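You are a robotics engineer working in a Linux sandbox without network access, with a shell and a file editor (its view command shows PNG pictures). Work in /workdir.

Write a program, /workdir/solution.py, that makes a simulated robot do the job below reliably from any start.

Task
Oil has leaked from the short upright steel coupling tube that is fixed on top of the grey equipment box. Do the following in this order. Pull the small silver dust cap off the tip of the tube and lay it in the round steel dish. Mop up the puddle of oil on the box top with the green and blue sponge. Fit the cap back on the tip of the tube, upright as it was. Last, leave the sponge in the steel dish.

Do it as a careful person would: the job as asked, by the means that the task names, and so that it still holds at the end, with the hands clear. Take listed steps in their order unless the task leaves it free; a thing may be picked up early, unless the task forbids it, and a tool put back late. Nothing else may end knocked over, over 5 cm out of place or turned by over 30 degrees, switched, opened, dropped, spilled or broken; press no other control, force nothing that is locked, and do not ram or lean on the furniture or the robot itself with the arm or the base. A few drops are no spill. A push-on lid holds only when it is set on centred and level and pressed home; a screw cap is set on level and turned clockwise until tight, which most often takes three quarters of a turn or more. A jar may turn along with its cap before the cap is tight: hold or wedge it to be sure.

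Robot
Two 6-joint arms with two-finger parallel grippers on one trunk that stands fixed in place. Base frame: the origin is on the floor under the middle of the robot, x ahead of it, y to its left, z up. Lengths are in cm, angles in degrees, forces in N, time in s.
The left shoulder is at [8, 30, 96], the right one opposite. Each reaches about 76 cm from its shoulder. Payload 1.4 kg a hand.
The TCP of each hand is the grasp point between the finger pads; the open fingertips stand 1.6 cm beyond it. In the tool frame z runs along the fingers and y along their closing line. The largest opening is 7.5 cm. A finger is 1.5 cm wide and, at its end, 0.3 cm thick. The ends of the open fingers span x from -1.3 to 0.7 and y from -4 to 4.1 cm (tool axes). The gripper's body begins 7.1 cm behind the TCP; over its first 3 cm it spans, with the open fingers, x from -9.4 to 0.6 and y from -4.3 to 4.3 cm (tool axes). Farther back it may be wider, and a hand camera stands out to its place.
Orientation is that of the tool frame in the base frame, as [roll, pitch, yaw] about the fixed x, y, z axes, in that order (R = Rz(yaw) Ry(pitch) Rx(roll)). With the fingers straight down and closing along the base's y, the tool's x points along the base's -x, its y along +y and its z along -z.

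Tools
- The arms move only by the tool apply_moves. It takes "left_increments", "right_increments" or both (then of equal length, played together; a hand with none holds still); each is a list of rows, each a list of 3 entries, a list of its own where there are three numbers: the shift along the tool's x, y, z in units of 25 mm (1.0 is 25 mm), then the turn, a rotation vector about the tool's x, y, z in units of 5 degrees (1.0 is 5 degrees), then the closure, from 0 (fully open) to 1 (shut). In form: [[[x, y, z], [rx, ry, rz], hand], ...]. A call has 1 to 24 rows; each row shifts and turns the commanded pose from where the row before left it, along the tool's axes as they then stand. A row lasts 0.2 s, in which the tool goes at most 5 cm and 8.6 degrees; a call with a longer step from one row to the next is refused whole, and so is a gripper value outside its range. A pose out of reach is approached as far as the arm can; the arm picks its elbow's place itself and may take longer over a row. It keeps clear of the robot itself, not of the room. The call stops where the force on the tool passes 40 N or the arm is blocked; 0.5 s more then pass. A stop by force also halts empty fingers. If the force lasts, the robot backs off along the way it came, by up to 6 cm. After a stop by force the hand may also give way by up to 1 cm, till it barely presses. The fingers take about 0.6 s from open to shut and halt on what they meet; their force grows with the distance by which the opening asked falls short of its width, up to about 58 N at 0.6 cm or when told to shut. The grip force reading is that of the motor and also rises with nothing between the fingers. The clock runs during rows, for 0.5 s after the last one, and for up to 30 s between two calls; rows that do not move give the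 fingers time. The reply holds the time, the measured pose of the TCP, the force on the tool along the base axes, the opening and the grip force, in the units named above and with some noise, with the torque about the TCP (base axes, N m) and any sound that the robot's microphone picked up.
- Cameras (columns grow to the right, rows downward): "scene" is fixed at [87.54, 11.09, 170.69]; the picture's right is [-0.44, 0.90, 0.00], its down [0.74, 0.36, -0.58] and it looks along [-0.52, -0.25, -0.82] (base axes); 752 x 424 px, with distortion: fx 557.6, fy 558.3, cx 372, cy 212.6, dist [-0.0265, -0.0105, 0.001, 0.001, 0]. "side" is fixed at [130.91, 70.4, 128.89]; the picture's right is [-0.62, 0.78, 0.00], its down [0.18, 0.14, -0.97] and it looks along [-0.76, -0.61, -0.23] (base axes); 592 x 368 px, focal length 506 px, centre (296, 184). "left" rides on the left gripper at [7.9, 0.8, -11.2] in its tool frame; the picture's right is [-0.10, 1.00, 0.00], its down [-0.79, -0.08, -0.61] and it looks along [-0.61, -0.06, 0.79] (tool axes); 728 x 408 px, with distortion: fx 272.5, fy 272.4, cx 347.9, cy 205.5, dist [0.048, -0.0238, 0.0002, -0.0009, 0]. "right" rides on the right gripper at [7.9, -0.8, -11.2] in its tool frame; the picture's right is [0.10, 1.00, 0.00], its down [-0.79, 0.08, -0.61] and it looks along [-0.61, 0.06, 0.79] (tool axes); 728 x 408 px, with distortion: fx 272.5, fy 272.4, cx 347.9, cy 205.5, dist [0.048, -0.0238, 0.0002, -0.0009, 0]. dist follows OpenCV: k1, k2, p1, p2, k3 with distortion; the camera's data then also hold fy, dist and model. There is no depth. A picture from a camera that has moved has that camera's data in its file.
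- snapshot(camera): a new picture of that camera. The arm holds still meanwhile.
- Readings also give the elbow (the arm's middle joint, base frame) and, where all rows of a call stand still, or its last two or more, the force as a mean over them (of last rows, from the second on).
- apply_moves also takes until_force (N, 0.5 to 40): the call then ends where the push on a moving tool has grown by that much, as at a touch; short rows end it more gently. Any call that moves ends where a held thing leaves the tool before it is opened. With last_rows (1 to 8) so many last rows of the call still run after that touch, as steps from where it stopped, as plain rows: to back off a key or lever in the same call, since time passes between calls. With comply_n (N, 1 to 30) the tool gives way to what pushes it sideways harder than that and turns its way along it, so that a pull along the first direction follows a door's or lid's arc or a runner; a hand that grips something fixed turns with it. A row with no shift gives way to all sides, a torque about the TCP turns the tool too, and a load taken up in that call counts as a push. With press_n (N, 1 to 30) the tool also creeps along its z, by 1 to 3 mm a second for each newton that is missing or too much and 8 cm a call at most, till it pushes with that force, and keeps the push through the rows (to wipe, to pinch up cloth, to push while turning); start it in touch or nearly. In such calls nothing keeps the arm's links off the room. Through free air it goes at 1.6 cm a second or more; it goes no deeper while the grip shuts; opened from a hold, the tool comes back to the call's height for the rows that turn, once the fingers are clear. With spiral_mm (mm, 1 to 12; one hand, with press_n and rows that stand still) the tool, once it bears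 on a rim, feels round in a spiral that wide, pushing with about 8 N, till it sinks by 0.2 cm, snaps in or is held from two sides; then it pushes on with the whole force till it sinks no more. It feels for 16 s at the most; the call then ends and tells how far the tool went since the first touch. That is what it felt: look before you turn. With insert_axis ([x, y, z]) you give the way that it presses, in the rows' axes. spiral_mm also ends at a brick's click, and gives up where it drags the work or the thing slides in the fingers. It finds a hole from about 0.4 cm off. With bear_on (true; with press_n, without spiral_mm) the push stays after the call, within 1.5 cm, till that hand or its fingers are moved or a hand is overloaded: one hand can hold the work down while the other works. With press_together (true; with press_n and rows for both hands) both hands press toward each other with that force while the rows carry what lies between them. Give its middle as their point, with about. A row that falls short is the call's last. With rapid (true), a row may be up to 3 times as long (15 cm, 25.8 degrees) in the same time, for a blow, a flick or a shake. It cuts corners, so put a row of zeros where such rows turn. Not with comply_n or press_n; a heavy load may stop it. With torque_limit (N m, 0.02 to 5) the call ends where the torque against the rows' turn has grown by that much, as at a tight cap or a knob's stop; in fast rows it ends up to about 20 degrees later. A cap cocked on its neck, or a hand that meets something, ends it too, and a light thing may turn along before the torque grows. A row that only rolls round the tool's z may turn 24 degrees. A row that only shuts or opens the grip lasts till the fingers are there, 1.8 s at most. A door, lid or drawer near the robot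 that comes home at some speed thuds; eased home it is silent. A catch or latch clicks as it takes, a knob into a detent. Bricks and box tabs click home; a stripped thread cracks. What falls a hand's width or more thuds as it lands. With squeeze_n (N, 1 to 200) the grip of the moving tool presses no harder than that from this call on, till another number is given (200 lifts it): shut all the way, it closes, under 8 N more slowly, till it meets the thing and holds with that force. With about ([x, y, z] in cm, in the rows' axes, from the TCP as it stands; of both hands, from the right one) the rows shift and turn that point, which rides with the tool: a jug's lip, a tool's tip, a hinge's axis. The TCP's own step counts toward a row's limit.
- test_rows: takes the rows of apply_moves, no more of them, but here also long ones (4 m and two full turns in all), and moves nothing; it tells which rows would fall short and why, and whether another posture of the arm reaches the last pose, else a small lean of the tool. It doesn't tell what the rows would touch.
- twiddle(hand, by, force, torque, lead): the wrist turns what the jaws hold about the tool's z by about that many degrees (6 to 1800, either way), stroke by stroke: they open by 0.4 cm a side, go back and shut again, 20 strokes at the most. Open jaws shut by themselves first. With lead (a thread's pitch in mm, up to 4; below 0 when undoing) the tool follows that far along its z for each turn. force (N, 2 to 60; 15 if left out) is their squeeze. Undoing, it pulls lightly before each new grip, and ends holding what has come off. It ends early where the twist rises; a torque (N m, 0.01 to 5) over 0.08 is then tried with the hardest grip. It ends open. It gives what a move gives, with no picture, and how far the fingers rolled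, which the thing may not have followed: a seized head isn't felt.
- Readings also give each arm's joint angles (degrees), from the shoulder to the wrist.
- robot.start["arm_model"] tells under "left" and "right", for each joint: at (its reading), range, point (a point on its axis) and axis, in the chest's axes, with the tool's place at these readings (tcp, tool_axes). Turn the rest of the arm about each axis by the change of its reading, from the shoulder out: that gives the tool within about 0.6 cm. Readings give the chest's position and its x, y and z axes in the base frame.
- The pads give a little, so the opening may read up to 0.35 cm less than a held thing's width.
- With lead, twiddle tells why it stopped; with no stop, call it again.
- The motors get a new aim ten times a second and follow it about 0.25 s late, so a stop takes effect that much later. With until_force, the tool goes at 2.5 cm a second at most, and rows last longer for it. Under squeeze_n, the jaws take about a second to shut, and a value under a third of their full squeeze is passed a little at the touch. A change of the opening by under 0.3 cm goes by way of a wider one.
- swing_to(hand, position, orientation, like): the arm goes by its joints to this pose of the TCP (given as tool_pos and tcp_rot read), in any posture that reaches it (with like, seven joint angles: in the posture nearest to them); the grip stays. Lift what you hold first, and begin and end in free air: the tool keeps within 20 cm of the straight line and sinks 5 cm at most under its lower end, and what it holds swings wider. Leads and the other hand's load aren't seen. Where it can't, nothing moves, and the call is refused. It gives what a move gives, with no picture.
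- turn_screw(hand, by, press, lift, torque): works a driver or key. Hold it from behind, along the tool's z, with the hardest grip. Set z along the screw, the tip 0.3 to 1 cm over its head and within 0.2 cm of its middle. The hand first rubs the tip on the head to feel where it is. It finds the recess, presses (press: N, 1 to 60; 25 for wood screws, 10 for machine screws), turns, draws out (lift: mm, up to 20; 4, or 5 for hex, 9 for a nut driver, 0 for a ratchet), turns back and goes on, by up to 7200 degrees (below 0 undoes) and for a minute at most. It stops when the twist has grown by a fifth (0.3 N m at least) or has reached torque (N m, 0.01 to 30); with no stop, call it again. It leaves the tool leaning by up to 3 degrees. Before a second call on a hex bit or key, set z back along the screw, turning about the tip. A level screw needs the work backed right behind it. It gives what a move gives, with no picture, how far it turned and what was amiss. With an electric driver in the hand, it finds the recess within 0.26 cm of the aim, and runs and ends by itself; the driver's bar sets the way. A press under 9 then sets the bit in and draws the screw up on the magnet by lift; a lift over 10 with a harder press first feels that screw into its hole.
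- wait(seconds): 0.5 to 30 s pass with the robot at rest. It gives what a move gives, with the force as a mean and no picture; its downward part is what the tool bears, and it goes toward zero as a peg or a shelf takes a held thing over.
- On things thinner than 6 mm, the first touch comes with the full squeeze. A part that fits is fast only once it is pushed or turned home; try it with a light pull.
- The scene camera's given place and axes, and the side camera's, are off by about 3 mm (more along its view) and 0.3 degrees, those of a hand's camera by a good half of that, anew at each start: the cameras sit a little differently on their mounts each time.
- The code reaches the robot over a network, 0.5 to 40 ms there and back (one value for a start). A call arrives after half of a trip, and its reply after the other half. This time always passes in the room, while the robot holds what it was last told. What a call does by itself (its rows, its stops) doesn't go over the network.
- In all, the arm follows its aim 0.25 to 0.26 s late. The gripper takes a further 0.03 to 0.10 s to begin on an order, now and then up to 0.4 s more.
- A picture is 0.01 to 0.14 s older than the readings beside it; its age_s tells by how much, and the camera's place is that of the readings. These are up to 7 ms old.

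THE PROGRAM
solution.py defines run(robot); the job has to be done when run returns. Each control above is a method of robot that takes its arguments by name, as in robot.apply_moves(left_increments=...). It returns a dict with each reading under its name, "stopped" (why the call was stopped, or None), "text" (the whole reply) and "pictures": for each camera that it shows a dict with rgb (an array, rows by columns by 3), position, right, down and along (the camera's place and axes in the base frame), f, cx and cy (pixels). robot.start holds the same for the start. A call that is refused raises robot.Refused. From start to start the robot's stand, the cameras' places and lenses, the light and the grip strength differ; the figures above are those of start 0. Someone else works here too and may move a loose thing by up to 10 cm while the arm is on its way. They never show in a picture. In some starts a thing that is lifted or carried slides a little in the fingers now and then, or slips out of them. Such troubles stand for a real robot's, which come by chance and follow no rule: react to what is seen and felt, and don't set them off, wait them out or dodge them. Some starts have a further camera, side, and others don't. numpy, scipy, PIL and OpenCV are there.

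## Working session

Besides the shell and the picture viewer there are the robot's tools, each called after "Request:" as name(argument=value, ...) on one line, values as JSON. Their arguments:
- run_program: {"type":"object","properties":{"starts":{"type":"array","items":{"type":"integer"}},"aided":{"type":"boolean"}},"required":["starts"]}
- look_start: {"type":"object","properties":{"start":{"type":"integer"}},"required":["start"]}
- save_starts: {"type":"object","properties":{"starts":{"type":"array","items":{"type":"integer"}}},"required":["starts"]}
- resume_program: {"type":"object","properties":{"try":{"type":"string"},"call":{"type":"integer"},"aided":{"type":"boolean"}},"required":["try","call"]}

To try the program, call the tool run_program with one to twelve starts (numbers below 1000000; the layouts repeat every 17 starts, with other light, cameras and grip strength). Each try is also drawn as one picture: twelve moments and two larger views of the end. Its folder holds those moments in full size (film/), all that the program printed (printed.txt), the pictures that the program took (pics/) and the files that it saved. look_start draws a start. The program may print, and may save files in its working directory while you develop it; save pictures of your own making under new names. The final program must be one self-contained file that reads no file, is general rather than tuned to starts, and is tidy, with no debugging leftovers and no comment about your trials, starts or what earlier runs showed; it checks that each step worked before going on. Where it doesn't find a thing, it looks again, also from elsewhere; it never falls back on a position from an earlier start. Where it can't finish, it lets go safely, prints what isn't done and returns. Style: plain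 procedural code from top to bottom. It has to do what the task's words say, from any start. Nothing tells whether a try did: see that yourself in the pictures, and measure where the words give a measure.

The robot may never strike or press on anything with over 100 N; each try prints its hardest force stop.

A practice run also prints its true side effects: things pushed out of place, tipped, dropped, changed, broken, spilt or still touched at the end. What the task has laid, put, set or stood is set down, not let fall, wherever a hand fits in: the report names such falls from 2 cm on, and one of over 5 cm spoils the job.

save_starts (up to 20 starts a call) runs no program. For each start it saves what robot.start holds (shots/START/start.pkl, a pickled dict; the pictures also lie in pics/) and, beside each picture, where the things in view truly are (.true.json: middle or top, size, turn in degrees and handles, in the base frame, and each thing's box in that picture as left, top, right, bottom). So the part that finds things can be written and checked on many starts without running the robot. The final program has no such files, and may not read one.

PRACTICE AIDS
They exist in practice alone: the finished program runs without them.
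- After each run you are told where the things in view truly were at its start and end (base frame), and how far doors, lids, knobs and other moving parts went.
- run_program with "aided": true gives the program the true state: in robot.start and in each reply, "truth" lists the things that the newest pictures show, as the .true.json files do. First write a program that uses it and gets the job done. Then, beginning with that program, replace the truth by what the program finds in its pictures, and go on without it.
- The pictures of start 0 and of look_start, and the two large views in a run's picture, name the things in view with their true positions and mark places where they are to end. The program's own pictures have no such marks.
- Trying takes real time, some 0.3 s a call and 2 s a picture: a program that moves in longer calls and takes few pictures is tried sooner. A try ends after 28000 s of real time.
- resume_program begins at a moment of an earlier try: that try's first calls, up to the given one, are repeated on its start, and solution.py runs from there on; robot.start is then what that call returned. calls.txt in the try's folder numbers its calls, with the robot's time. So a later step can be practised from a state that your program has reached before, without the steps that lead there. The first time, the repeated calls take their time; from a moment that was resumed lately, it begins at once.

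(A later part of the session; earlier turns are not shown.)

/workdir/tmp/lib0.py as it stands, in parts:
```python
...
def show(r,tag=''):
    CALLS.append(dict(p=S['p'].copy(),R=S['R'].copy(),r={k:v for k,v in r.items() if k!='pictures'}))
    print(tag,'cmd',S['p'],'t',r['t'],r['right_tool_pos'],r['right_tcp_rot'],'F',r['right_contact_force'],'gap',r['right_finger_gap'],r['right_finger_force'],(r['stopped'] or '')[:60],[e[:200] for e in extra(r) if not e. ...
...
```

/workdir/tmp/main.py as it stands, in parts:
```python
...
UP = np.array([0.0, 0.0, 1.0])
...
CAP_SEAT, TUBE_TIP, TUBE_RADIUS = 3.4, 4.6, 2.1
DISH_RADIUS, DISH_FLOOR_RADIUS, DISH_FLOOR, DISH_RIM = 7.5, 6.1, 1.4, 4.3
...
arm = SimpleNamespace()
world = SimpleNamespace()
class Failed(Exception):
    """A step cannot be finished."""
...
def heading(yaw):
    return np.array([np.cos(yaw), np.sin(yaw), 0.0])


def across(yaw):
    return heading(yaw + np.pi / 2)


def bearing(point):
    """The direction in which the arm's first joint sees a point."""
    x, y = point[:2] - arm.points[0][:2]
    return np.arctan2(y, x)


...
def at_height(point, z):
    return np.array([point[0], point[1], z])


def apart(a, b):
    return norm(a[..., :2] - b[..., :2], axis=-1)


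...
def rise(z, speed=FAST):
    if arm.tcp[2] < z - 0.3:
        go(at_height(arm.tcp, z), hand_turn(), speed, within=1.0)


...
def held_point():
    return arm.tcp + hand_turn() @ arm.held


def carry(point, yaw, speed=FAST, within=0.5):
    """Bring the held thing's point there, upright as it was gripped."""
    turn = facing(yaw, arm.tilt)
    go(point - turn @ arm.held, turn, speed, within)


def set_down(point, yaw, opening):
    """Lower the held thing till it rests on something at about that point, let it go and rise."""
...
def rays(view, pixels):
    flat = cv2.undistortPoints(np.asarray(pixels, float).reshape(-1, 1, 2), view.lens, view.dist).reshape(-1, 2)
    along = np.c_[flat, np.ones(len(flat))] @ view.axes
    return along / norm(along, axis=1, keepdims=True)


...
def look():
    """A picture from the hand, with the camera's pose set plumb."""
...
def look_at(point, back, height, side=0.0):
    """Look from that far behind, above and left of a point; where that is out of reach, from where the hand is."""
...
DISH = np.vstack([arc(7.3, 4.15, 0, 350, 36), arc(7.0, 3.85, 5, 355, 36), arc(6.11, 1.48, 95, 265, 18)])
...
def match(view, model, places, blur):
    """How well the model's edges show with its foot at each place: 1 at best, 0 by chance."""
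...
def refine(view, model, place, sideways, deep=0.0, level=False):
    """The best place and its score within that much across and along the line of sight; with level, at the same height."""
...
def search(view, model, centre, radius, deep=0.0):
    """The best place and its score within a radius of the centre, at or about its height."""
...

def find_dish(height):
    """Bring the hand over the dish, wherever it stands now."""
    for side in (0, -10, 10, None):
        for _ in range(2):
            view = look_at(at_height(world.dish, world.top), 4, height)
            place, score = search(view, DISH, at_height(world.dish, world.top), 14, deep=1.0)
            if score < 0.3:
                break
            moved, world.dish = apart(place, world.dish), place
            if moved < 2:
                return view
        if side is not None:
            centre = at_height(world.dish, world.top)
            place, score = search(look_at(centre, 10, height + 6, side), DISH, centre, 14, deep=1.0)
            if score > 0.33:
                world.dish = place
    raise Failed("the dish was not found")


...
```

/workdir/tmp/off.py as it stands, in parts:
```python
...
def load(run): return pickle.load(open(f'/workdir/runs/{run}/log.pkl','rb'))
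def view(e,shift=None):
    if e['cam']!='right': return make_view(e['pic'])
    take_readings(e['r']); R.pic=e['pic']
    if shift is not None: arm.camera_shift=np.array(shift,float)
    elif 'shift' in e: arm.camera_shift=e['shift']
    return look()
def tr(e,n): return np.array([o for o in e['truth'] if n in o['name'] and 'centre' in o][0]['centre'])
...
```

```bash
cd /workdir; sed -n 820,1216p tmp/main.py
```

```text
def find_loose_cap():
    """The cap's foot anywhere on the box top, its axis' direction if it lies on its side, and whether it is upright."""
    for place in likely_cap_places():
        views = look_closely(place)
        if views:
            cap, axis, score = see_loose_cap(views, place, 2.5)
            if score > 0.23:
                world.cap = cap
                return cap, axis, axis is None and not shows_mouth(views, cap)
    raise Failed("the cap was not found")


# ---------------------------------------------------------------- the cap

def grip_cap_on_tube():
    set_fingers(CAP_OPENING)
    yaw = bearing(world.tube)
    for _ in range(3):
        for above in (2.5, 0):
            go(grip_point(world.tube, yaw) + (CAP_SEAT + above) * UP, facing(yaw), 2 * SLOW, within=0.15)
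            world.tube, score = refine(look(), CAPPED_TUBE, world.tube, 0.6, 0.5)
            if score < 0.3:
                break
        else:
            settle(grip_point(world.tube, yaw) + CAP_SEAT * UP, 0.12)
            if grasp(world.tube + CAP_SEAT * UP, CAP_WIDTH, 0.3, FIRM):
                world.tube = refine(look(), COLLAR, world.tube, 0.5)[0]
                world.top, arm.held = world.tube[2], in_hand(world.tube + CAP_SEAT * UP)
                return
            set_fingers(CAP_OPENING)
        find_tube()
    raise Failed("the cap was not gripped on the tube")


def see_held_cap(view, follow):
    """Note how the cap lies in the hand. The fingers hold it midway between them."""
    arm.held = in_hand(follow(view, HELD_CAP, held_point(), 0.6)[0]) * [1, 0, 1]


def pull_cap_off():
    grip_cap_on_tube()
    seat, turn, arm.heard = arm.tcp, hand_turn(), None
    for pull in (2, 4, 6, 8, 10, 12, 15, 18, 22):
        move(seat + 0.5 * UP, turn, SLOW, push=-pull)
        if arm.heard == "pop" or arm.tcp[2] > seat[2] + 1.5:
            world.capped = False
            relax()
            go(at_height(seat, world.clear), turn, 2 * SLOW)
            see_held_cap(look(), track)
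            return
    relax()
    raise Failed("the cap does not come off")


def grip_loose_cap(cap, yaw, axis=None, wary=False):
    """Come down on a cap, grip it and lift it. A wary hand gives up as soon as it does not see it. Tells if it is held."""
    model = CAP if axis is None else lying_cap(axis - yaw)
    for above, radius, needed in ((3, 0.8, 0.3), (0, 0.5, 0.25)):
        if not go(grip_point(cap, yaw) + above * UP, facing(yaw), 2 * SLOW, within=0.2):
            break
        place, score = search(look(), model, cap, radius)
        if score > needed:
            cap = place
        elif wary:
            break
    else:
        if not (settle(grip_point(cap, yaw), 0.15) and grasp(cap, CAP_WIDTH, 0.3 if axis is None else 0.7, FIRM)):
            set_fingers(CAP_OPENING)
    rise(max(world.clear, cap[2] + 5), 2 * SLOW)
    return bool(arm.holding)


def turn_cap_over():
    """Tip the held cap so far that it falls onto its next face when it is set down, short of the puddle."""
    world.cap = at_height(world.puddle, world.top) - 7 * heading(bearing(world.puddle))
    yaw = bearing(world.cap) - np.pi / 2
    arm.held = in_hand(held_point() + UP)
    carry(world.cap + 7 * UP, bearing(world.cap))
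    carry(world.cap + 6 * UP, yaw)
    arm.tilt = -42
    carry(world.cap + 5 * UP, yaw)
    set_down(world.cap + 1.35 * UP, yaw, CAP_OPENING)
    go(at_height(world.cap, world.clear + 2), facing(bearing(world.cap)))


def slide_dish_from(cap):
    """Make room for the fingers between a cap and the dish's overhanging rim, by a push on the far wall from within."""
    find_dish(11)
    distance, turn = apart(world.dish, cap), facing(bearing(world.dish))
    away = at_height(world.dish - cap, 0) / distance
    middle = world.dish + (DISH_FLOOR + DISH_RIM) / 2 * UP - turn @ FINGERTIPS.mean(0)
    set_fingers(0)
    go(middle + 4 * UP, turn)
    for reach in (0, DISH_FLOOR_RADIUS + np.clip(DISH_RADIUS + 5.5 - distance, 0, 4), 3):
        go(middle + reach * away, turn, 2 * SLOW)
    rise(world.clear)
    world.dish_slid = True
    find_dish(11)


def fetch_cap():
    """Find the cap wherever it has got to, turn it upright and stand it in the dish."""
    for _ in range(10):
        cap, axis, upright = find_loose_cap()
        if not world.dish_slid and not in_dish(cap) and apart(cap, world.dish) < DISH_RADIUS + 3:
            slide_dish_from(cap)
            continue
        yaw = best_approach(cap, axis)
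        set_fingers(CAP_OPENING)
        go(at_height(grip_point(cap, yaw), arm.tcp[2]), facing(yaw))
        if grip_loose_cap(cap, yaw, axis):
            if upright:
                stand_cap_in_dish()
                return
            turn_cap_over()
    raise Failed("the cap was not stood up")


def pick_cap_from_dish():
    set_fingers(CAP_OPENING)
    for attempt in range(6):
        cap = find_cap_in_dish() if world.upright else None
        if cap is None:
            fetch_cap()
        elif grip_loose_cap(cap, bearing(cap), wary=attempt < 3):
            return
        elif attempt > 1:
            world.upright = False
    raise Failed("the cap was not gripped")


def set_down_in_dish(height, opening):
    """Set the held thing in the middle of the dish. Its noted point lies that high above its foot."""
    for margin in (2.5, 4, 5, 6):
        dish = world.dish
        above = at_height(dish, max(world.top, dish[2]) + DISH_RIM + margin + height)
        rise(arm.tcp[2] + above[2] - held_point()[2])
        carry(above, bearing(dish))
        place, score = search(look(), DISH, at_height(dish, world.top), 14, deep=1.0)
        if score < 0.28:
            find_dish(arm.tcp[2] + 2 - world.top)
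            continue
        world.dish = place
        if apart(place, dish) < 1.5:
            set_down(place + (DISH_FLOOR + height) * UP, bearing(place), opening)
            return
    raise Failed("the dish was not reached")


def stand_cap_in_dish():
    set_down_in_dish(0, CAP_OPENING)
    world.cap, world.upright = world.dish + DISH_FLOOR * UP, True


def set_cap_on_tube():
    """Lower the held cap over the tube's tip. Tells whether it went on.

    A cap that lands short is pushed ahead into place as the wrist gives way, so the aim lies short.
    """
    yaw = bearing(world.tube)
    for attempt, short in enumerate((0.35, 0.35, 0.2, 0.55, 0.35)):
        follow = refine if attempt else track
        carry(at_height(world.tube, world.top + TUBE_TIP + 2), yaw)
        view = look()
        see_held_cap(view, follow)
        for count in range(5):
            world.tube = follow(view, BARE_TUBE, world.tube, 0.7)[0]
            miss = world.tube + (TUBE_TIP + 0.5) * UP - short * heading(yaw) - held_point()
            if count and abs(miss @ across(yaw)) < 0.06 and abs(miss @ heading(yaw)) < 0.12 and abs(miss[2]) < 0.3:
                break
            settle(arm.tcp + miss, 0.08)
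            view = look()
        for drop in (held_point()[2] - world.tube[2] - CAP_SEAT + 0.2, 0.8):
            nudge(-drop * UP, SLOW / 2)
            view = look()
            tube, sight = refine(view, COLLAR, world.tube, 0.7)[0], held_point() - view.position
            depth = tube[2] + TUBE_TIP - held_point()[2]
            if not 0.15 < depth < 0.55:
                break
        if depth > 0.3:
            world.capped = True
            return True
        # The cap rests on the tip, which tells its true distance from the camera.
        arm.held = in_hand(view.position + sight * (tube[2] + TUBE_TIP - view.position[2]) / sight[2])
        nudge(2.5 * UP)
    rise(world.clear)
    return False


def press_cap_home():
    """Press the held cap down till it snaps, let it go and see that it is on."""
    seat, turn = arm.tcp, hand_turn()
    for push in (3, 6, 9, 12, 15, 18):
        if arm.heard != "snap":
            move(seat - 0.1 * UP, turn, SLOW, push=push)
    move(seat, turn, SLOW)
    relax()
    set_fingers(CAP_OPENING)
    rise(world.clear, 2 * SLOW)
    find_tube()
    return world.capped and arm.heard == "snap"


def lay_cap_in_dish():
    for _ in range(3):
        find_tube()
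        if world.capped:
            pull_cap_off()
            stand_cap_in_dish()
        else:
            fetch_cap()
        if search(look(), CAP, world.cap, 1.5)[1] > 0.25 or find_cap_in_dish() is not None:
            return
    raise Failed("the cap does not stay in the dish")


def fit_cap_back():
    for _ in range(6):
        if world.capped:
            grip_cap_on_tube()
        else:
            pick_cap_from_dish()
            if not set_cap_on_tube():
                stand_cap_in_dish()
                world.upright = False
                continue
        if press_cap_home():
            return
        world.cap, world.upright = world.tube, False
    if not world.capped:
        raise Failed("the cap does not go on the tube")
    print("Not sure: the cap is on the tube, but it was not heard to snap home.")


# ---------------------------------------------------------------- the sponge

def clear_of_things(middle, yaw):
    """The nearest place for the sponge's middle that keeps it off the tube and the dish."""
    frame = np.array([heading(yaw), across(yaw)])
    half = np.array([SPONGE_LENGTH, SPONGE_WIDTH + 1]) / 2
    for thing, radius in ((world.tube, TUBE_RADIUS), (world.dish, DISH_RADIUS)):
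        offset = frame @ (thing - middle)
        while norm(offset - np.clip(offset, -half, half)) < radius + 1.2:
            middle = middle - 0.1 * (offset / norm(offset)) @ frame
            offset = frame @ (thing - middle)
    return middle


def resting_place():
    """Where the middle of the sponge's top lay at first."""
    top, yaw = world.rest
    return clear_of_things(at_height(top, world.top + SPONGE_HEIGHT), yaw)


def pick_sponge_up():
    """Grip the sponge across its width. If it leans, or leaves no room for a finger, slide it free first."""
    for attempt in range(8):
        set_fingers(FULL_OPENING)
        top, yaw, flat = find_sponge()
        hemmed_in = top[2] < world.top + SPONGE_HEIGHT + 0.7 and apart(clear_of_things(top, yaw), top) > 0.5
        if attempt % 2 == 0 and (not flat or hemmed_in and not in_dish(top)):
            drag(top, world.dish + (DISH_FLOOR + SPONGE_HEIGHT) * UP if in_dish(top) else resting_place())
            continue
        for above in (4.0, 2.3):
            go(top - 0.4 * heading(yaw) + above * UP, facing(yaw), within=0.2)
            seen = see_sponge(look())
            if not seen or apart(seen[0], top) > 1.5:
                break
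            top, yaw = seen
        else:
            goal = top - 0.4 * heading(yaw) - 0.6 * UP
            settle(goal + 2.9 * UP, 0.15)
            nudge(goal - arm.tcp)
            if norm(arm.tcp - goal) < 0.7 and grasp(top, SPONGE_WIDTH - 1, 1.3, GENTLE):
                return
            set_fingers(FULL_OPENING)
        rise(world.clear)
    raise Failed("the sponge was not gripped")


def skim_sponge(top, yaw):
    """Carry the sponge to just above a place on the box top: low if the way is free, or else over the things."""
    way = np.linspace(at_height(held_point(), top[2]), top, 12)[1:-1]
    free = all(apart(clear_of_things(point, yaw), point) < 0.6 for point in way)
    height = top[2] + (1.5 if free else TUBE_TIP + 1.5)
    rise(arm.tcp[2] + height - held_point()[2], 2 * SLOW)
    carry(at_height(top, height), yaw)
    if not free:
        carry(top + 1.5 * UP, yaw, 2 * SLOW)


def wipe(oil):
    """Rub the held sponge over these points, lane by lane."""
    centre = at_height(oil.mean(0), world.top + SPONGE_HEIGHT)
    yaw = bearing(centre)
    turn = facing(yaw, arm.tilt)
    along, side = (oil - centre) @ heading(yaw), (oil - centre) @ across(yaw)
    path = []
    for number, lane in enumerate(np.linspace(side.max(), side.min(), int(np.ptp(side) / 2.2) + 2)):
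        for end in (along.min() - 1, along.max() + 1)[::(-1) ** number]:
            path.append(clear_of_things(centre + end * heading(yaw) + 0.85 * lane * across(yaw), yaw))
    skim_sponge(path[0], yaw)
    move(path[0] - turn @ arm.held, turn, SLOW)
    for point in path:
        if not move(point - turn @ arm.held, turn, 2 * SLOW, push=3):
            break
    relax()


def rest_sponge():
    """Put the held sponge back where it lay at first."""
    world.sponge, yaw = resting_place(), world.rest[1]
    skim_sponge(world.sponge, yaw)
    set_down(world.sponge, yaw, FULL_OPENING)


def mop_oil_up():
    if world.oil is None:
        world.oil = find_oil()
    if len(world.oil) < 10:
        raise Failed("the oil was not found")
    for _ in range(4):
        pick_sponge_up()
        wipe(world.oil)
        rest_sponge()
        world.oil = find_oil()
        if len(world.oil) < 10:
            return
    print("Not done: some oil is left.")


def leave_sponge_in_dish():
    for _ in range(3):
        pick_sponge_up()
        set_down_in_dish(SPONGE_HEIGHT, FULL_OPENING)
        world.sponge = world.dish
        top, _, flat = find_sponge()
        if flat and apart(top, world.dish) < 2.5 and abs(top[2] - world.dish[2] - DISH_FLOOR - SPONGE_HEIGHT) < 1:
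            return
    raise Failed("the sponge does not stay in the dish")


# ---------------------------------------------------------------- the job

def persist(step):
    """Do a step, and begin it anew when something slips out of the fingers."""
    for _ in range(5):
        try:
            return step()
        except Slipped as slip:
            print("Something slipped out of the fingers.")
            place, sponge = arm.tcp, slip.args[0] > CAP_WIDTH + 1
            relax()
            set_fingers(FULL_OPENING if sponge else CAP_OPENING)
            rise(world.clear + 2)
            if sponge:
                world.sponge = place
            else:
                world.cap, world.upright = place, False
                find_tube()
    raise Failed("things keep slipping")


def let_go():
    """Set down what the hand holds, on the spot if no better place can be reached, and lift the hand clear."""
    try:
        if arm.holding and not (world.capped and apart(arm.tcp, world.tube) < 2):
            if arm.holding > CAP_WIDTH + 1:
                rest_sponge()
            else:
                rise(world.clear)
                stand_cap_in_dish()
    except (Failed, Slipped, arm.robot.Refused):
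        pass
    try:
        relax()
        set_fingers(FULL_OPENING)
        rise(world.clear + 4)
    except (Failed, Slipped, arm.robot.Refused):
        print("The hand could not be lifted clear.")


def run(robot):
    steps = [("find the things", survey), ("lay the cap in the dish", lay_cap_in_dish), ("mop up the oil", mop_oil_up),
             ("fit the cap back on", fit_cap_back), ("leave the sponge in the dish", leave_sponge_in_dish)]
    start_arm(robot)
    world.clear = arm.lookout[2]
    try:
        park_left_arm(robot)
        while steps:
            persist(steps[0][1])
            steps.pop(0)
    except (Failed, Slipped, robot.Refused) as trouble:
        let_go()
        print(f"Stopped, as {trouble}. Not done: {', '.join(name for name, _ in steps)}.")
```

```bash
cd /workdir; cat tmp/off.py; cat tmp/dev.py; cat tmp/d10.py; ls runs | tail -30; ls runs/025_start37 runs/025_start37/pics | head -40
```

```text
import sys,pickle,time,os
sys.path.insert(0,'/workdir/tmp')
import main as m
from main import *
np.set_printoptions(precision=2,suppress=True,linewidth=220)
class Fake:
    def __init__(s): s.start=pickle.load(open('/workdir/shots/0/start.pkl','rb'))
    def snapshot(s,camera): return {'pictures':{camera:s.pic}}
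R=Fake(); start_arm(R)
def load(run): return pickle.load(open(f'/workdir/runs/{run}/log.pkl','rb'))
def view(e,shift=None):
    if e['cam']!='right': return make_view(e['pic'])
    take_readings(e['r']); R.pic=e['pic']
    if shift is not None: arm.camera_shift=np.array(shift,float)
    elif 'shift' in e: arm.camera_shift=e['shift']
    return look()
def tr(e,n): return np.array([o for o in e['truth'] if n in o['name'] and 'centre' in o][0]['centre'])
def pts(v,model,p):
    t=(v.position-p)*[1,1,0];t/=norm(t); return project(v,p+model[:,:3]@np.array([t,np.cross(UP,t),UP]))
def draw(v,items,z=4,half=(45,55),tag='',mid=None):
    U=[pts(v,a,p) for a,p in items]; c=(np.vstack(U).mean(0) if mid is None else np.array(mid)).round().astype(int)
    im=cv2.copyMakeBorder(v.rgb,300,300,300,300,0)[c[1]+300-half[1]:c[1]+300+half[1],c[0]+300-half[0]:c[0]+300+half[0]]
    im=cv2.resize(im,None,fx=z,fy=z,interpolation=cv2.INTER_CUBIC)
    for u,col in zip(U,[(255,0,0),(0,255,0),(255,255,0)]):
        for q in (u-c+half+.5)*z-.5: cv2.circle(im,tuple(q.round().astype(int)),1,col,-1)
    cv2.putText(im,tag,(3,15),0,.5,(255,0,255),1); return im
def sheet(ims,nc,fn='/workdir/tmp/m.png'):
    ims=list(ims)
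    while len(ims)%nc: ims.append(ims[0]*0)
    cv2.imwrite(fn,np.vstack([np.hstack(ims[k:k+nc]) for k in range(0,len(ims),nc)])[:,:,::-1])


# ======== practice-only logging
import pickle, sys, traceback, time
np.set_printoptions(precision=2, suppress=True, linewidth=220)
_LOG, _CALLS, _TR = [], [], []
_N = [0]
def _fmt(x):
    if isinstance(x, np.ndarray): return str(x) if x.size <= 6 else f"<{x.shape}>"
    if isinstance(x, (float, np.floating)): return f"{x:.2f}"
    if isinstance(x, (tuple, list)): return "(" + ", ".join(map(_fmt, x[:4])) + ")"
    if isinstance(x, SimpleNamespace): return "view"
    return str(x)
def _truth(r):
    return " ".join(f"{o['name'].split()[-1]}{o['centre']}/{o.get('tilt')}" for o in r.get("truth") or [] if o["name"] in ("coupling dust cap", "sponge"))
class _Robot:
    def __init__(s, r): s.r, s.start, s.Refused, s.last = r, r.start, r.Refused, r.start
    def apply_moves(s, **k):
        r = s.r.apply_moves(**k); s.last = r; _N[0] += 1
        extra = [l[:160] for l in r["text"].split("\n") if not l.startswith(("t:", "left", "right_", "chest", "right joints"))]
        _CALLS.append(dict(n=_N[0], command=arm.command, r={a: b for a, b in r.items() if a != "pictures"}))
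        _TR.append(f"      #{_N[0]} t{r['t']} {r['right_tool_pos']} {r['right_tcp_rot']} gap {r['right_finger_gap']}/{r['right_finger_force']} {extra or ''} {_truth(r)}")
        return r
    def wait(s, **k):
        _N[0] += 1; r = s.r.wait(**k); s.last = r; return r
    def snapshot(s, camera):
        r = s.r.snapshot(camera=camera); _N[0] += 1
        f = sys._getframe(1); tag = []
        while f:
            if f.f_code.co_name not in ("look", "look_at", "look_closely", "_w", "<listcomp>", "look_around", "_run", "run", "persist") and f.f_code.co_filename == sys._getframe().f_code.co_filename: tag.append(f.f_code.co_name)
            f = f.f_back
        _LOG.append(dict(tag="<".join(tag), cam=camera, pic=r["pictures"][camera], truth=r.get("truth"), r={a: b for a, b in s.last.items() if a != "pictures"}, shift=arm.camera_shift, world=dict(vars(world), first_view=None, held=getattr(arm, "held", None)), n=_N[0]))
        _TR.append(f"    shot {len(_LOG) - 1} {camera} {_LOG[-1]['tag']}")
        return r
_MODELS = {id(v): k for k, v in list(globals().items()) if isinstance(v, np.ndarray) and v.ndim == 2}
_D = [0]
def _wrap(name, quiet=False, head=False):
    fn = globals()[name]
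    def _w(*a, **k):
        if head: _TR.append(f"== {name}")
        _D[0] += quiet
        try: out = fn(*a, **k)
        finally: _D[0] -= quiet
        if name == "move": _TR.append(f"    move {a[0]} {k or ''} err {arm.tcp - a[0]}")
        elif name == "settle":
            if not out: _TR.append("    settle BLOCKED")
        elif name == "nudge": _TR.append(f"    nudge {a[0]}")
        elif name == "calibrate_camera": _TR.append(f"    camera_shift {arm.camera_shift}")
        elif not head and not _D[0]: _TR.append(f"    {name} {[_MODELS[id(x)] for x in a if id(x) in _MODELS]} -> {_fmt(out)}")
        return out
    globals()[name] = _w
for _n in ("refine", "see_sponge", "see_oil", "move", "nudge", "settle", "calibrate_camera", "grasp", "see_loose_cap", "see_new_caps", "shows_mouth", "best_approach"):
    if _n in globals(): _wrap(_n)
for _n in ("search", "track"): _wrap(_n, True)
for _n in ("survey", "pull_cap_off", "lay_cap_in_dish", "mop_oil_up", "pick_cap_from_dish", "fetch_cap", "turn_cap_over", "grip_loose_cap", "find_loose_cap", "fit_cap_back", "set_cap_on_tube", "leave_sponge_in_dish", "pick_sponge_up", "wipe", "rest_sponge", "find_dish", "find_oil", "find_cap_in_dish", "find_tube", "press_cap_home", "stand_cap_up", "let_go", "set_down_in_dish", "grip_cap_on_tube", "drag", "slide_dish_from"):
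    if _n in globals(): _wrap(_n, head=True)
_run = run
def run(robot):
    t0 = time.process_time()
    try: _run(_Robot(robot))
    except Exception: print(traceback.format_exc()[-900:])
    pickle.dump(_LOG, open("log.pkl", "wb")); pickle.dump(_CALLS, open("calls.pkl", "wb"))
    open("trace.txt", "w").write("\n".join(_TR) + "\n")
    print("calls", _N[0], "t", _CALLS[-1]["r"]["t"], "cpu", round(time.process_time() - t0), "sounds", [(c["n"], l[7:40]) for c in _CALLS for l in c["r"]["text"].split("\n") if l.startswith("heard")], "stops", [(c["n"], c["r"]["stopped"][:50]) for c in _CALLS if c["r"]["stopped"]])
import pickle,numpy as np,re,glob,collections
rows=[]
for run in sorted(glob.glob('/workdir/runs/0[12][0-9]_*')):
    name=run.split('/')[-1]
    if name<'012': continue
    try: lines=open(run+'/trace.txt').read().split('\n')
    except: continue
    home=None; on=False; hist=[]; att=0
    for i,l in enumerate(lines):
        m=re.search(r'#(\d+) .*cap\[(.*?)\]/(\d+)',l)
        if m:
            c=np.array(m[2].split(','),float); hist.append((int(m[1]),c,int(m[3])))
            if home is None: home=c
        if l.startswith('== '): on='set_cap_on_tube' in l; att=0
        m=re.match(r' +nudge \[ *-?0\. +-?0\. +(-[\d.]+)\]',l)
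        if on and m and float(m[1])<-1.0 and hist[-1][2]<30:
            a,b=hist[-2],hist[-1]; att+=1
            rows.append((name,b[0],att,(a[1]-home).round(1),(b[1]-home).round(1),b[2],float(m[1]),b[1][2]-home[2]<1.0))
print(len(rows),sum(r[-1] for r in rows), 'first',sum(r[2]==1 for r in rows),sum(r[-1] for r in rows if r[2]==1))
for r in rows:
    if not r[-1]: print(*r[:-1])
T=collections.defaultdict(lambda:[0,0])
for r in rows: T[(round(r[3][0],1)+0,round(r[3][1],1)+0)][int(not r[-1])]+=1
xs=sorted({k[0] for k in T}); ys=sorted({k[1] for k in T})
print('     ',*[f'{y:6}' for y in ys])
for x in xs: print(f'{x:5}',*[f'{T[x,y][0]:3}/{T[x,y][1]:<2}' if (x,y) in T else '      ' for y in ys])
021_start6
021_start9
022_start1
022_start12
022_start7
022_start9
023_start1
023_start2
023_start3
023_start4
023_start5
023_start9
024_start44
024_start45
024_start46
024_start47
024_start48
024_start49
024_start50
024_start51
024_start52
024_start53
025_start20
025_start22
025_start25
025_start29
025_start3
025_start34
025_start37
025_start41
runs/025_start37:
calls.pkl
calls.txt
film
film.png
log.pkl
pics
printed.txt
solution.py
trace.txt

runs/025_start37/pics:
000_left.json
000_left.png
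000_right.json
000_right.png
000_scene.json
000_scene.png
000_side.json
000_side.png
007_scene.json
007_scene.png
009_right.json
009_right.png
012_right.json
012_right.png
015_right.json
015_right.png
021_right.json
021_right.png
024_right.json
024_right.png
027_right.json
027_right.png
032_scene.json
032_scene.png
038_right.json
038_right.png
040_right.json
040_right.png
```

```bash
cd /workdir/tmp; cat > d11.py <<'E'
from off import *
import glob
from multiprocessing import Pool
def one(run):
    out=[]
    try: L=load(run)
    except Exception: return out
    for i,e in enumerate(L):
        if not (e['tag'].startswith('set_down_in_dish') or e['tag'].startswith('find_dish')): continue
        w=e['world']
        for k,v in w.items(): setattr(world,k,v)
        v=view(e)
        c=at_height(world.dish,world.top)
        p,s=search(v,DISH,c,14,deep=1.0)
        try: t=tr(e,'dish')
        except Exception: t=None
        # best false
        rows, columns = v.rgb.shape[:2]
        sight = rays(v, np.mgrid[0:columns:2, -40:rows:2].reshape(2, -1).T); sight = sight[sight[:, 2] < -0.25]
        places = v.position + sight * (c[2] - v.position[2]) / sight[:, 2:]
        places = places[(apart(places, c) < 14)&(apart(places,p)>3.5)]
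        sc=match(v,DISH,places,1.5); best=0
        for _ in range(4):
            q=places[sc.argmax()]; sc[apart(places,q)<0.6]=-1
            q2,s2=refine(v,DISH,q,norm(q-v.position)/90,1.0)
            if apart(q2,p)>2: best=max(best,s2)
        out.append((run,i,e['tag'][:40],e['r']['right_finger_gap'],s,best,apart(p,c),None if t is None else apart(p,t)))
    return out
runs=[r.split('/')[-1] for r in sorted(glob.glob('/workdir/runs/02[35]_*'))]
with Pool(4) as P: R_=sum(P.map(one,runs),[])
for r in R_:
    if r[4]<0.4 or r[5]>0.2: print(r[0],r[1],r[2],*[f'{x:.2f}' if x is not None else '-' for x in r[3:]])
print(len(R_))
E
nproc; time python d11.py
```

```text
2
023_start1 53 set_down_in_dish<leave_sponge_in_dish 5.62 0.32 0.15 0.02 0.21
023_start2 15 find_dish<slide_dish_from<fetch_cap<lay_ 7.51 0.54 0.30 0.82 0.69
023_start2 16 find_dish<slide_dish_from<fetch_cap<lay_ 0.02 0.46 0.22 2.05 0.48
023_start2 41 find_dish<find_cap_in_dish<pick_cap_from 4.57 0.47 0.25 0.04 0.80
023_start2 53 set_down_in_dish<leave_sponge_in_dish 5.39 0.33 0.19 0.05 0.75
023_start4 15 find_dish<slide_dish_from<fetch_cap<lay_ 7.47 0.57 0.24 0.86 0.34
023_start4 16 find_dish<slide_dish_from<fetch_cap<lay_ 0.00 0.52 0.30 0.18 0.56
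023_start4 29 set_down_in_dish<stand_cap_in_dish<fetch 2.18 0.42 0.26 0.34 0.26
023_start4 52 set_down_in_dish<leave_sponge_in_dish 5.23 0.29 0.19 0.12 0.22
023_start5 18 find_dish<slide_dish_from<fetch_cap<lay_ 7.47 0.59 0.28 0.58 0.64
023_start5 19 find_dish<slide_dish_from<fetch_cap<lay_ 0.03 0.50 0.21 2.05 1.02
023_start5 20 find_dish<slide_dish_from<fetch_cap<lay_ 0.03 0.55 0.21 0.34 0.70
023_start5 38 find_dish<find_cap_in_dish<pick_cap_from 4.50 0.54 0.23 0.15 0.72
023_start5 52 set_down_in_dish<leave_sponge_in_dish 5.57 0.36 0.15 0.13 0.59
023_start9 15 find_dish<slide_dish_from<fetch_cap<lay_ 7.48 0.52 0.25 2.09 0.59
023_start9 16 find_dish<slide_dish_from<fetch_cap<lay_ 7.48 0.58 0.22 0.16 0.74
023_start9 17 find_dish<slide_dish_from<fetch_cap<lay_ 0.00 0.27 0.23 3.63 1.76
023_start9 18 find_dish<slide_dish_from<fetch_cap<lay_ 0.00 0.51 0.24 2.14 0.61
023_start9 19 find_dish<slide_dish_from<fetch_cap<lay_ 0.00 0.54 0.27 0.15 0.65
023_start9 26 set_down_in_dish<stand_cap_in_dish<fetch 2.13 0.47 0.25 0.26 0.81
023_start9 55 set_down_in_dish<leave_sponge_in_dish 5.58 0.24 0.17 0.33 0.82
023_start9 56 find_dish<set_down_in_dish<leave_sponge_ 5.58 0.34 0.13 0.32 0.96
023_start9 57 set_down_in_dish<leave_sponge_in_dish 5.58 0.29 0.15 0.20 1.12
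025_start20 8 set_down_in_dish<stand_cap_in_dish<lay_c 2.20 0.46 0.23 1.07 0.14
025_start20 31 set_down_in_dish<stand_cap_in_dish<fetch 2.15 0.43 0.23 0.05 0.26
025_start20 32 find_dish<find_cap_in_dish<pick_cap_from 4.45 0.58 0.22 0.04 0.25
025_start20 57 set_down_in_dish<stand_cap_in_dish<fit_c 2.18 0.43 0.22 0.10 0.23
025_start20 76 set_down_in_dish<stand_cap_in_dish<fetch 2.17 0.45 0.22 0.04 0.27
025_start20 77 find_dish<find_cap_in_dish<pick_cap_from 4.44 0.57 0.21 0.31 0.12
025_start20 102 set_down_in_dish<stand_cap_in_dish<fit_c 2.16 0.43 0.22 0.27 0.21
025_start20 110 find_dish<find_cap_in_dish<pick_cap_from 4.43 0.59 0.21 0.05 0.11
025_start20 125 set_down_in_dish<leave_sponge_in_dish 5.44 0.31 0.16 0.29 0.25
025_start22 14 set_down_in_dish<stand_cap_in_dish<lay_c 2.18 0.47 0.23 0.43 0.59
025_start22 25 find_dish<find_cap_in_dish<pick_cap_from 4.44 0.57 0.21 0.16 0.75
025_start22 40 set_down_in_dish<leave_sponge_in_dish 5.36 0.31 0.15 0.18 0.57
025_start25 52 find_dish<find_cap_in_dish<pick_cap_from 4.51 0.56 0.23 0.08 0.56
025_start25 70 set_down_in_dish<leave_sponge_in_dish 5.57 0.29 0.15 0.08 0.48
025_start29 24 set_down_in_dish<stand_cap_in_dish<fetch 2.20 0.45 0.20 0.08 1.11
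025_start29 53 set_down_in_dish<leave_sponge_in_dish 5.36 0.33 0.15 0.06 1.17
025_start3 8 set_down_in_dish<stand_cap_in_dish<lay_c 2.13 0.47 0.24 1.03 0.10
025_start3 31 set_down_in_dish<stand_cap_in_dish<fetch 2.15 0.53 0.21 0.02 0.13
025_start3 48 set_down_in_dish<leave_sponge_in_dish 5.70 0.37 0.17 0.09 0.15
025_start34 8 set_down_in_dish<stand_cap_in_dish<lay_c 2.13 0.53 0.22 1.07 0.82
025_start34 31 set_down_in_dish<stand_cap_in_dish<fetch 2.13 0.49 0.22 0.09 0.78
025_start34 48 set_down_in_dish<leave_sponge_in_dish 5.57 0.31 0.16 0.13 0.79
025_start37 14 set_down_in_dish<stand_cap_in_dish<lay_c 2.16 0.43 0.23 0.69 0.10
025_start37 29 find_dish<find_cap_in_dish<pick_cap_from 4.52 0.52 0.21 0.06 0.16
025_start37 40 set_down_in_dish<leave_sponge_in_dish 5.04 0.27 0.18 0.03 0.14
025_start37 41 find_dish<set_down_in_dish<leave_sponge_ 5.04 0.30 0.15 0.08 0.15
025_start37 42 find_dish<set_down_in_dish<leave_sponge_ 5.04 0.26 0.20 0.26 0.25
025_start37 43 find_dish<set_down_in_dish<leave_sponge_ 5.04 0.29 0.15 0.19 0.04
025_start37 44 find_dish<set_down_in_dish<leave_sponge_ 5.04 0.41 0.29 0.50 0.34
025_start37 45 find_dish<set_down_in_dish<leave_sponge_ 5.04 0.28 0.16 0.52 0.18
025_start37 46 find_dish<set_down_in_dish<leave_sponge_ 5.04 0.32 0.17 0.64 0.32
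025_start37 47 find_dish<set_down_in_dish<leave_sponge_ 5.04 0.30 0.15 0.23 0.15
025_start41 27 find_dish<slide_dish_from<fetch_cap<lay_ 7.50 0.53 0.28 1.02 0.35
025_start41 28 find_dish<slide_dish_from<fetch_cap<lay_ 0.02 0.47 0.28 2.75 0.10
025_start41 29 find_dish<slide_dish_from<fetch_cap<lay_ 0.02 0.48 0.21 0.32 0.32
025_start41 54 set_down_in_dish<stand_cap_in_dish<fetch 2.18 0.39 0.21 0.07 0.26
025_start41 70 find_dish<find_cap_in_dish<pick_cap_from 4.50 0.53 0.21 0.11 0.37
025_start41 82 set_down_in_dish<leave_sponge_in_dish 5.27 0.27 0.16 0.17 0.22
025_start41 83 find_dish<set_down_in_dish<leave_sponge_ 5.27 0.31 0.16 0.14 0.23
025_start41 84 set_down_in_dish<leave_sponge_in_dish 5.27 0.26 0.16 0.26 0.21
025_start41 85 find_dish<set_down_in_dish<leave_sponge_ 5.27 0.28 0.16 0.06 0.20
025_start41 86 find_dish<set_down_in_dish<leave_sponge_ 5.27 0.32 0.18 0.10 0.32
025_start41 87 find_dish<set_down_in_dish<leave_sponge_ 5.27 0.28 0.17 0.13 0.25
025_start41 88 find_dish<set_down_in_dish<leave_sponge_ 5.27 0.36 0.24 0.38 0.19
025_start41 89 find_dish<set_down_in_dish<leave_sponge_ 5.27 0.32 0.17 0.39 0.26
025_start41 90 set_down_in_dish<leave_sponge_in_dish 5.27 0.28 0.16 0.08 0.19
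85
real	0m25.266s
user	0m44.654s
sys	0m2.671s
```

```bash
cd /workdir/tmp; python d10.py
```

```text
96 66 first 66 48
012_start11 105 1 [-0.2  0.   1.5] [0.1 0.1 1.2] 1 -1.83
012_start16 100 1 [-0.2 -0.1  1.8] [ 0.  -0.1  1.2] 1 -2.02
012_start16 107 2 [-0.3 -0.2  1.7] [-0.1 -0.1  1.2] 2 -1.94
013_start20 102 1 [-0.2  0.1  1.5] [0.1 0.1 1.2] 0 -1.7
013_start23 106 1 [-0.2  0.   1.7] [ 0.1 -0.1  1.2] 1 -1.99
013_start25 115 1 [1.  0.4 1.3] [1.8 0.5 1.2] 1 -1.94
013_start25 127 2 [-0.5  0.2  1.7] [0.3 0.3 1.2] 5 -1.91
013_start28 107 1 [0.1 0.1 1.6] [0.6 0.1 1.2] 1 -1.91
013_start29 123 1 [-0.3 -0.2  1.5] [-0.1 -0.1  1.2] 1 -1.68
013_start29 131 2 [-0.3 -0.1  1.7] [ 0.  -0.1  1.2] 2 -1.93
014_start34 124 1 [-0.4  0.1  1.4] [0.  0.1 1.2] 1 -1.69
014_start34 148 3 [0.5 0.1 1.2] [0.8 0.1 1.2] 1 -1.87
014_start34 162 4 [-0.6 -0.1  1.6] [-0.1 -0.1  1.2] 2 -1.89
014_start34 181 5 [-0.6 -0.1  1.8] [-0.3  0.   1.2] 3 -1.99
014_start37 112 1 [-0.4 -0.1  1.5] [-0.1 -0.1  1.2] 1 -1.81
014_start43 119 1 [-0.4 -0.1  1.8] [-0.1 -0.1  1.2] 1 -1.92
014_start43 129 2 [-0.4  0.   1.7] [0.  0.1 1.2] 0 -1.92
017_start2 297 1 [-0.4 -0.2  1.8] [-0.1 -0.1  1.2] 2 -1.91
017_start4 161 1 [-0.4 -0.1  1.8] [-0.1 -0.1  1.2] 3 -1.87
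021_start6 246 1 [-0.4  0.1  1.7] [0.  0.1 1.2] 0 -1.88
021_start9 301 1 [-0.2 -0.2  1.6] [ 0.  -0.1  1.2] 1 -1.92
022_start12 157 1 [0.  0.  1.5] [0.5 0.1 1.3] 3 -1.97
023_start5 180 1 [-0.2  0.   1.5] [-0.2  0.   1.2] 1 -1.8
023_start9 180 1 [0.  0.  1.7] [0.1 0.  1.2] 1 -2.18
023_start9 193 2 [-0.4  0.1  1.8] [-0.1  0.1  1.2] 0 -1.97
025_start20 392 1 [-0.3  0.   1.5] [-0.1  0.   1.2] 1 -1.83
025_start20 400 2 [-0.3  0.   1.8] [-0.1  0.1  1.2] 0 -1.99
025_start20 440 3 [-0.1  0.1  1.6] [0.  0.1 1.2] 1 -1.85
025_start20 451 4 [-0.5  0.   1.7] [-0.2  0.   1.2] 0 -1.92
025_start20 474 5 [-0.3  0.   1.7] [-0.2  0.   1.2] 1 -1.96
        -0.2   -0.1    0.0    0.1    0.2    0.4
 -0.6          0/2                             
 -0.5          6/0    1/1           0/1        
 -0.4   0/1    9/3    4/1    0/3               
 -0.3   0/2    7/1    9/3    1/0               
 -0.2   0/1    6/1   16/3    1/1               
 -0.1          1/0    3/0    0/1               
  0.0                 1/2                      
  0.1                 1/0    0/1               
  0.5                        0/1               
  1.0                                      0/1 
```

```bash
cd /workdir/tmp; python - <<'E'
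s=open('main.py').read()
def rep(a,b):
    global s
    assert s.count(a)==1,(s.count(a),a)
    s=s.replace(a,b)
rep('''def find_dish(height):
    """Bring the hand over the dish, wherever it stands now."""
    for side in (0, -10, 10, None):
        for _ in range(2):
            view = look_at(at_height(world.dish, world.top), 4, height)
            place, score = search(view, DISH, at_height(world.dish, world.top), 14, deep=1.0)
            if score < 0.3:
                break
            moved, world.dish = apart(place, world.dish), place
            if moved < 2:
                return view
        if side is not None:
            centre = at_height(world.dish, world.top)
            place, score = search(look_at(centre, 10, height + 6, side), DISH, centre, 14, deep=1.0)
            if score > 0.33:
                world.dish = place
    raise Failed("the dish was not found")
''','''def see_dish(view):
    """Note the dish's place. Tells how far that is from the expected one: infinitely far if the dish does not show.

    A held thing hides much of the dish, so less proof is needed at the expected place.
    """
    place, score = search(view, DISH, at_height(world.dish, world.top), 14, deep=1.0)
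    moved = apart(place, world.dish)
    if score < (0.18 if moved < 1.2 else 0.29):
        return np.inf
    world.dish = place
    return moved


def find_dish(height):
    """Bring the hand over the dish, wherever it stands now."""
    for side in (0, -10, 10, -20, 20, 0):
        for _ in range(2):
            view = look_at(at_height(world.dish, world.top), 4, height)
            if see_dish(view) < 2:
                return view
        see_dish(look_at(at_height(world.dish, world.top), 10, height + 6, side))
    raise Failed("the dish was not found")
''')
rep('''        dish = world.dish
        above = at_height(dish, max(world.top, dish[2]) + DISH_RIM + margin + height)
        rise(arm.tcp[2] + above[2] - held_point()[2])
        carry(above, bearing(dish))
        place, score = search(look(), DISH, at_height(dish, world.top), 14, deep=1.0)
        if score < 0.28:
            find_dish(arm.tcp[2] + 2 - world.top)
            continue
        world.dish = place
        if apart(place, dish) < 1.5:
            set_down(place + (DISH_FLOOR + height) * UP, bearing(place), opening)
            return
''','''        above = at_height(world.dish, max(world.top, world.dish[2]) + DISH_RIM + margin + height)
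        rise(arm.tcp[2] + above[2] - held_point()[2])
        carry(above, bearing(above))
        moved = see_dish(look())
        if moved < 1.5:
            set_down(world.dish + (DISH_FLOOR + height) * UP, bearing(world.dish), opening)
            return
        if moved == np.inf:
            find_dish(arm.tcp[2] + 2 - world.top)
''')
rep('''    for attempt, short in enumerate((0.35, 0.35, 0.2, 0.55, 0.35)):
''','''    for attempt, (short, side) in enumerate(((0.35, 0), (0.35, 0), (0.3, -0.1), (0.3, 0.1), (0.55, 0), (0.15, 0))):
''')
rep('''            miss = world.tube + (TUBE_TIP + 0.5) * UP - short * heading(yaw) - held_point()
''','''            miss = world.tube + (TUBE_TIP + 0.5) * UP - short * heading(yaw) + side * across(yaw) - held_point()
''')
open('main.py','w').write(s)
E
python -m pyflakes main.py 2>&1 | head; python -c "import main"; awk 'length>125' main.py | wc -l; cd ..; cat tmp/main.py tmp/dev.py > solution.py
```

```text
python3.13: No module named pyflakes
0
```

```bash
cd /workdir; python - <<'E'
import ast,collections,re
src=open('tmp/main.py').read(); t=ast.parse(src)
loads=collections.Counter(n.id for n in ast.walk(t) if isinstance(n,ast.Name) and isinstance(n.ctx,ast.Load))
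for n in t.body:
    if isinstance(n,(ast.FunctionDef,ast.ClassDef)) and not loads[n.name]: print('unused def',n.name)
    if isinstance(n,ast.Assign):
        for x in ast.walk(n.targets[0]):
            if isinstance(x,ast.Name) and not loads[x.id]: print('unused const',x.id)
    if isinstance(n,(ast.Import,ast.ImportFrom)):
        for a in n.names:
            if not loads[(a.asname or a.name)]: print('unused import',a.name)
    if isinstance(n,ast.FunctionDef):
        st={x.id for x in ast.walk(n) if isinstance(x,ast.Name) and isinstance(x.ctx,ast.Store)}|{a.arg for a in n.args.args}
        ld={x.id for x in ast.walk(n) if isinstance(x,ast.Name) and isinstance(x.ctx,ast.Load)}
        if st-ld-{'_'}: print(n.name,st-ld-{'_'})
at=collections.defaultdict(lambda:[0,0])
for n in ast.walk(t):
    if isinstance(n,ast.Attribute) and isinstance(n.value,ast.Name) and n.value.id in('arm','world'): at[n.value.id,n.attr][isinstance(n.ctx,ast.Load)]+=1
print({k:v for k,v in at.items() if 0 in v})
print([l for l in src.split('\n') if re.search(r'trial|\btry\b[^:]|\bruns?\b|layout|debug|TODO',l)])
E
cp tmp/main.py tmp/main_v8.py; cp tmp/main.py solution.py
```

```text
unused def run
{}
['def run(robot):']
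```

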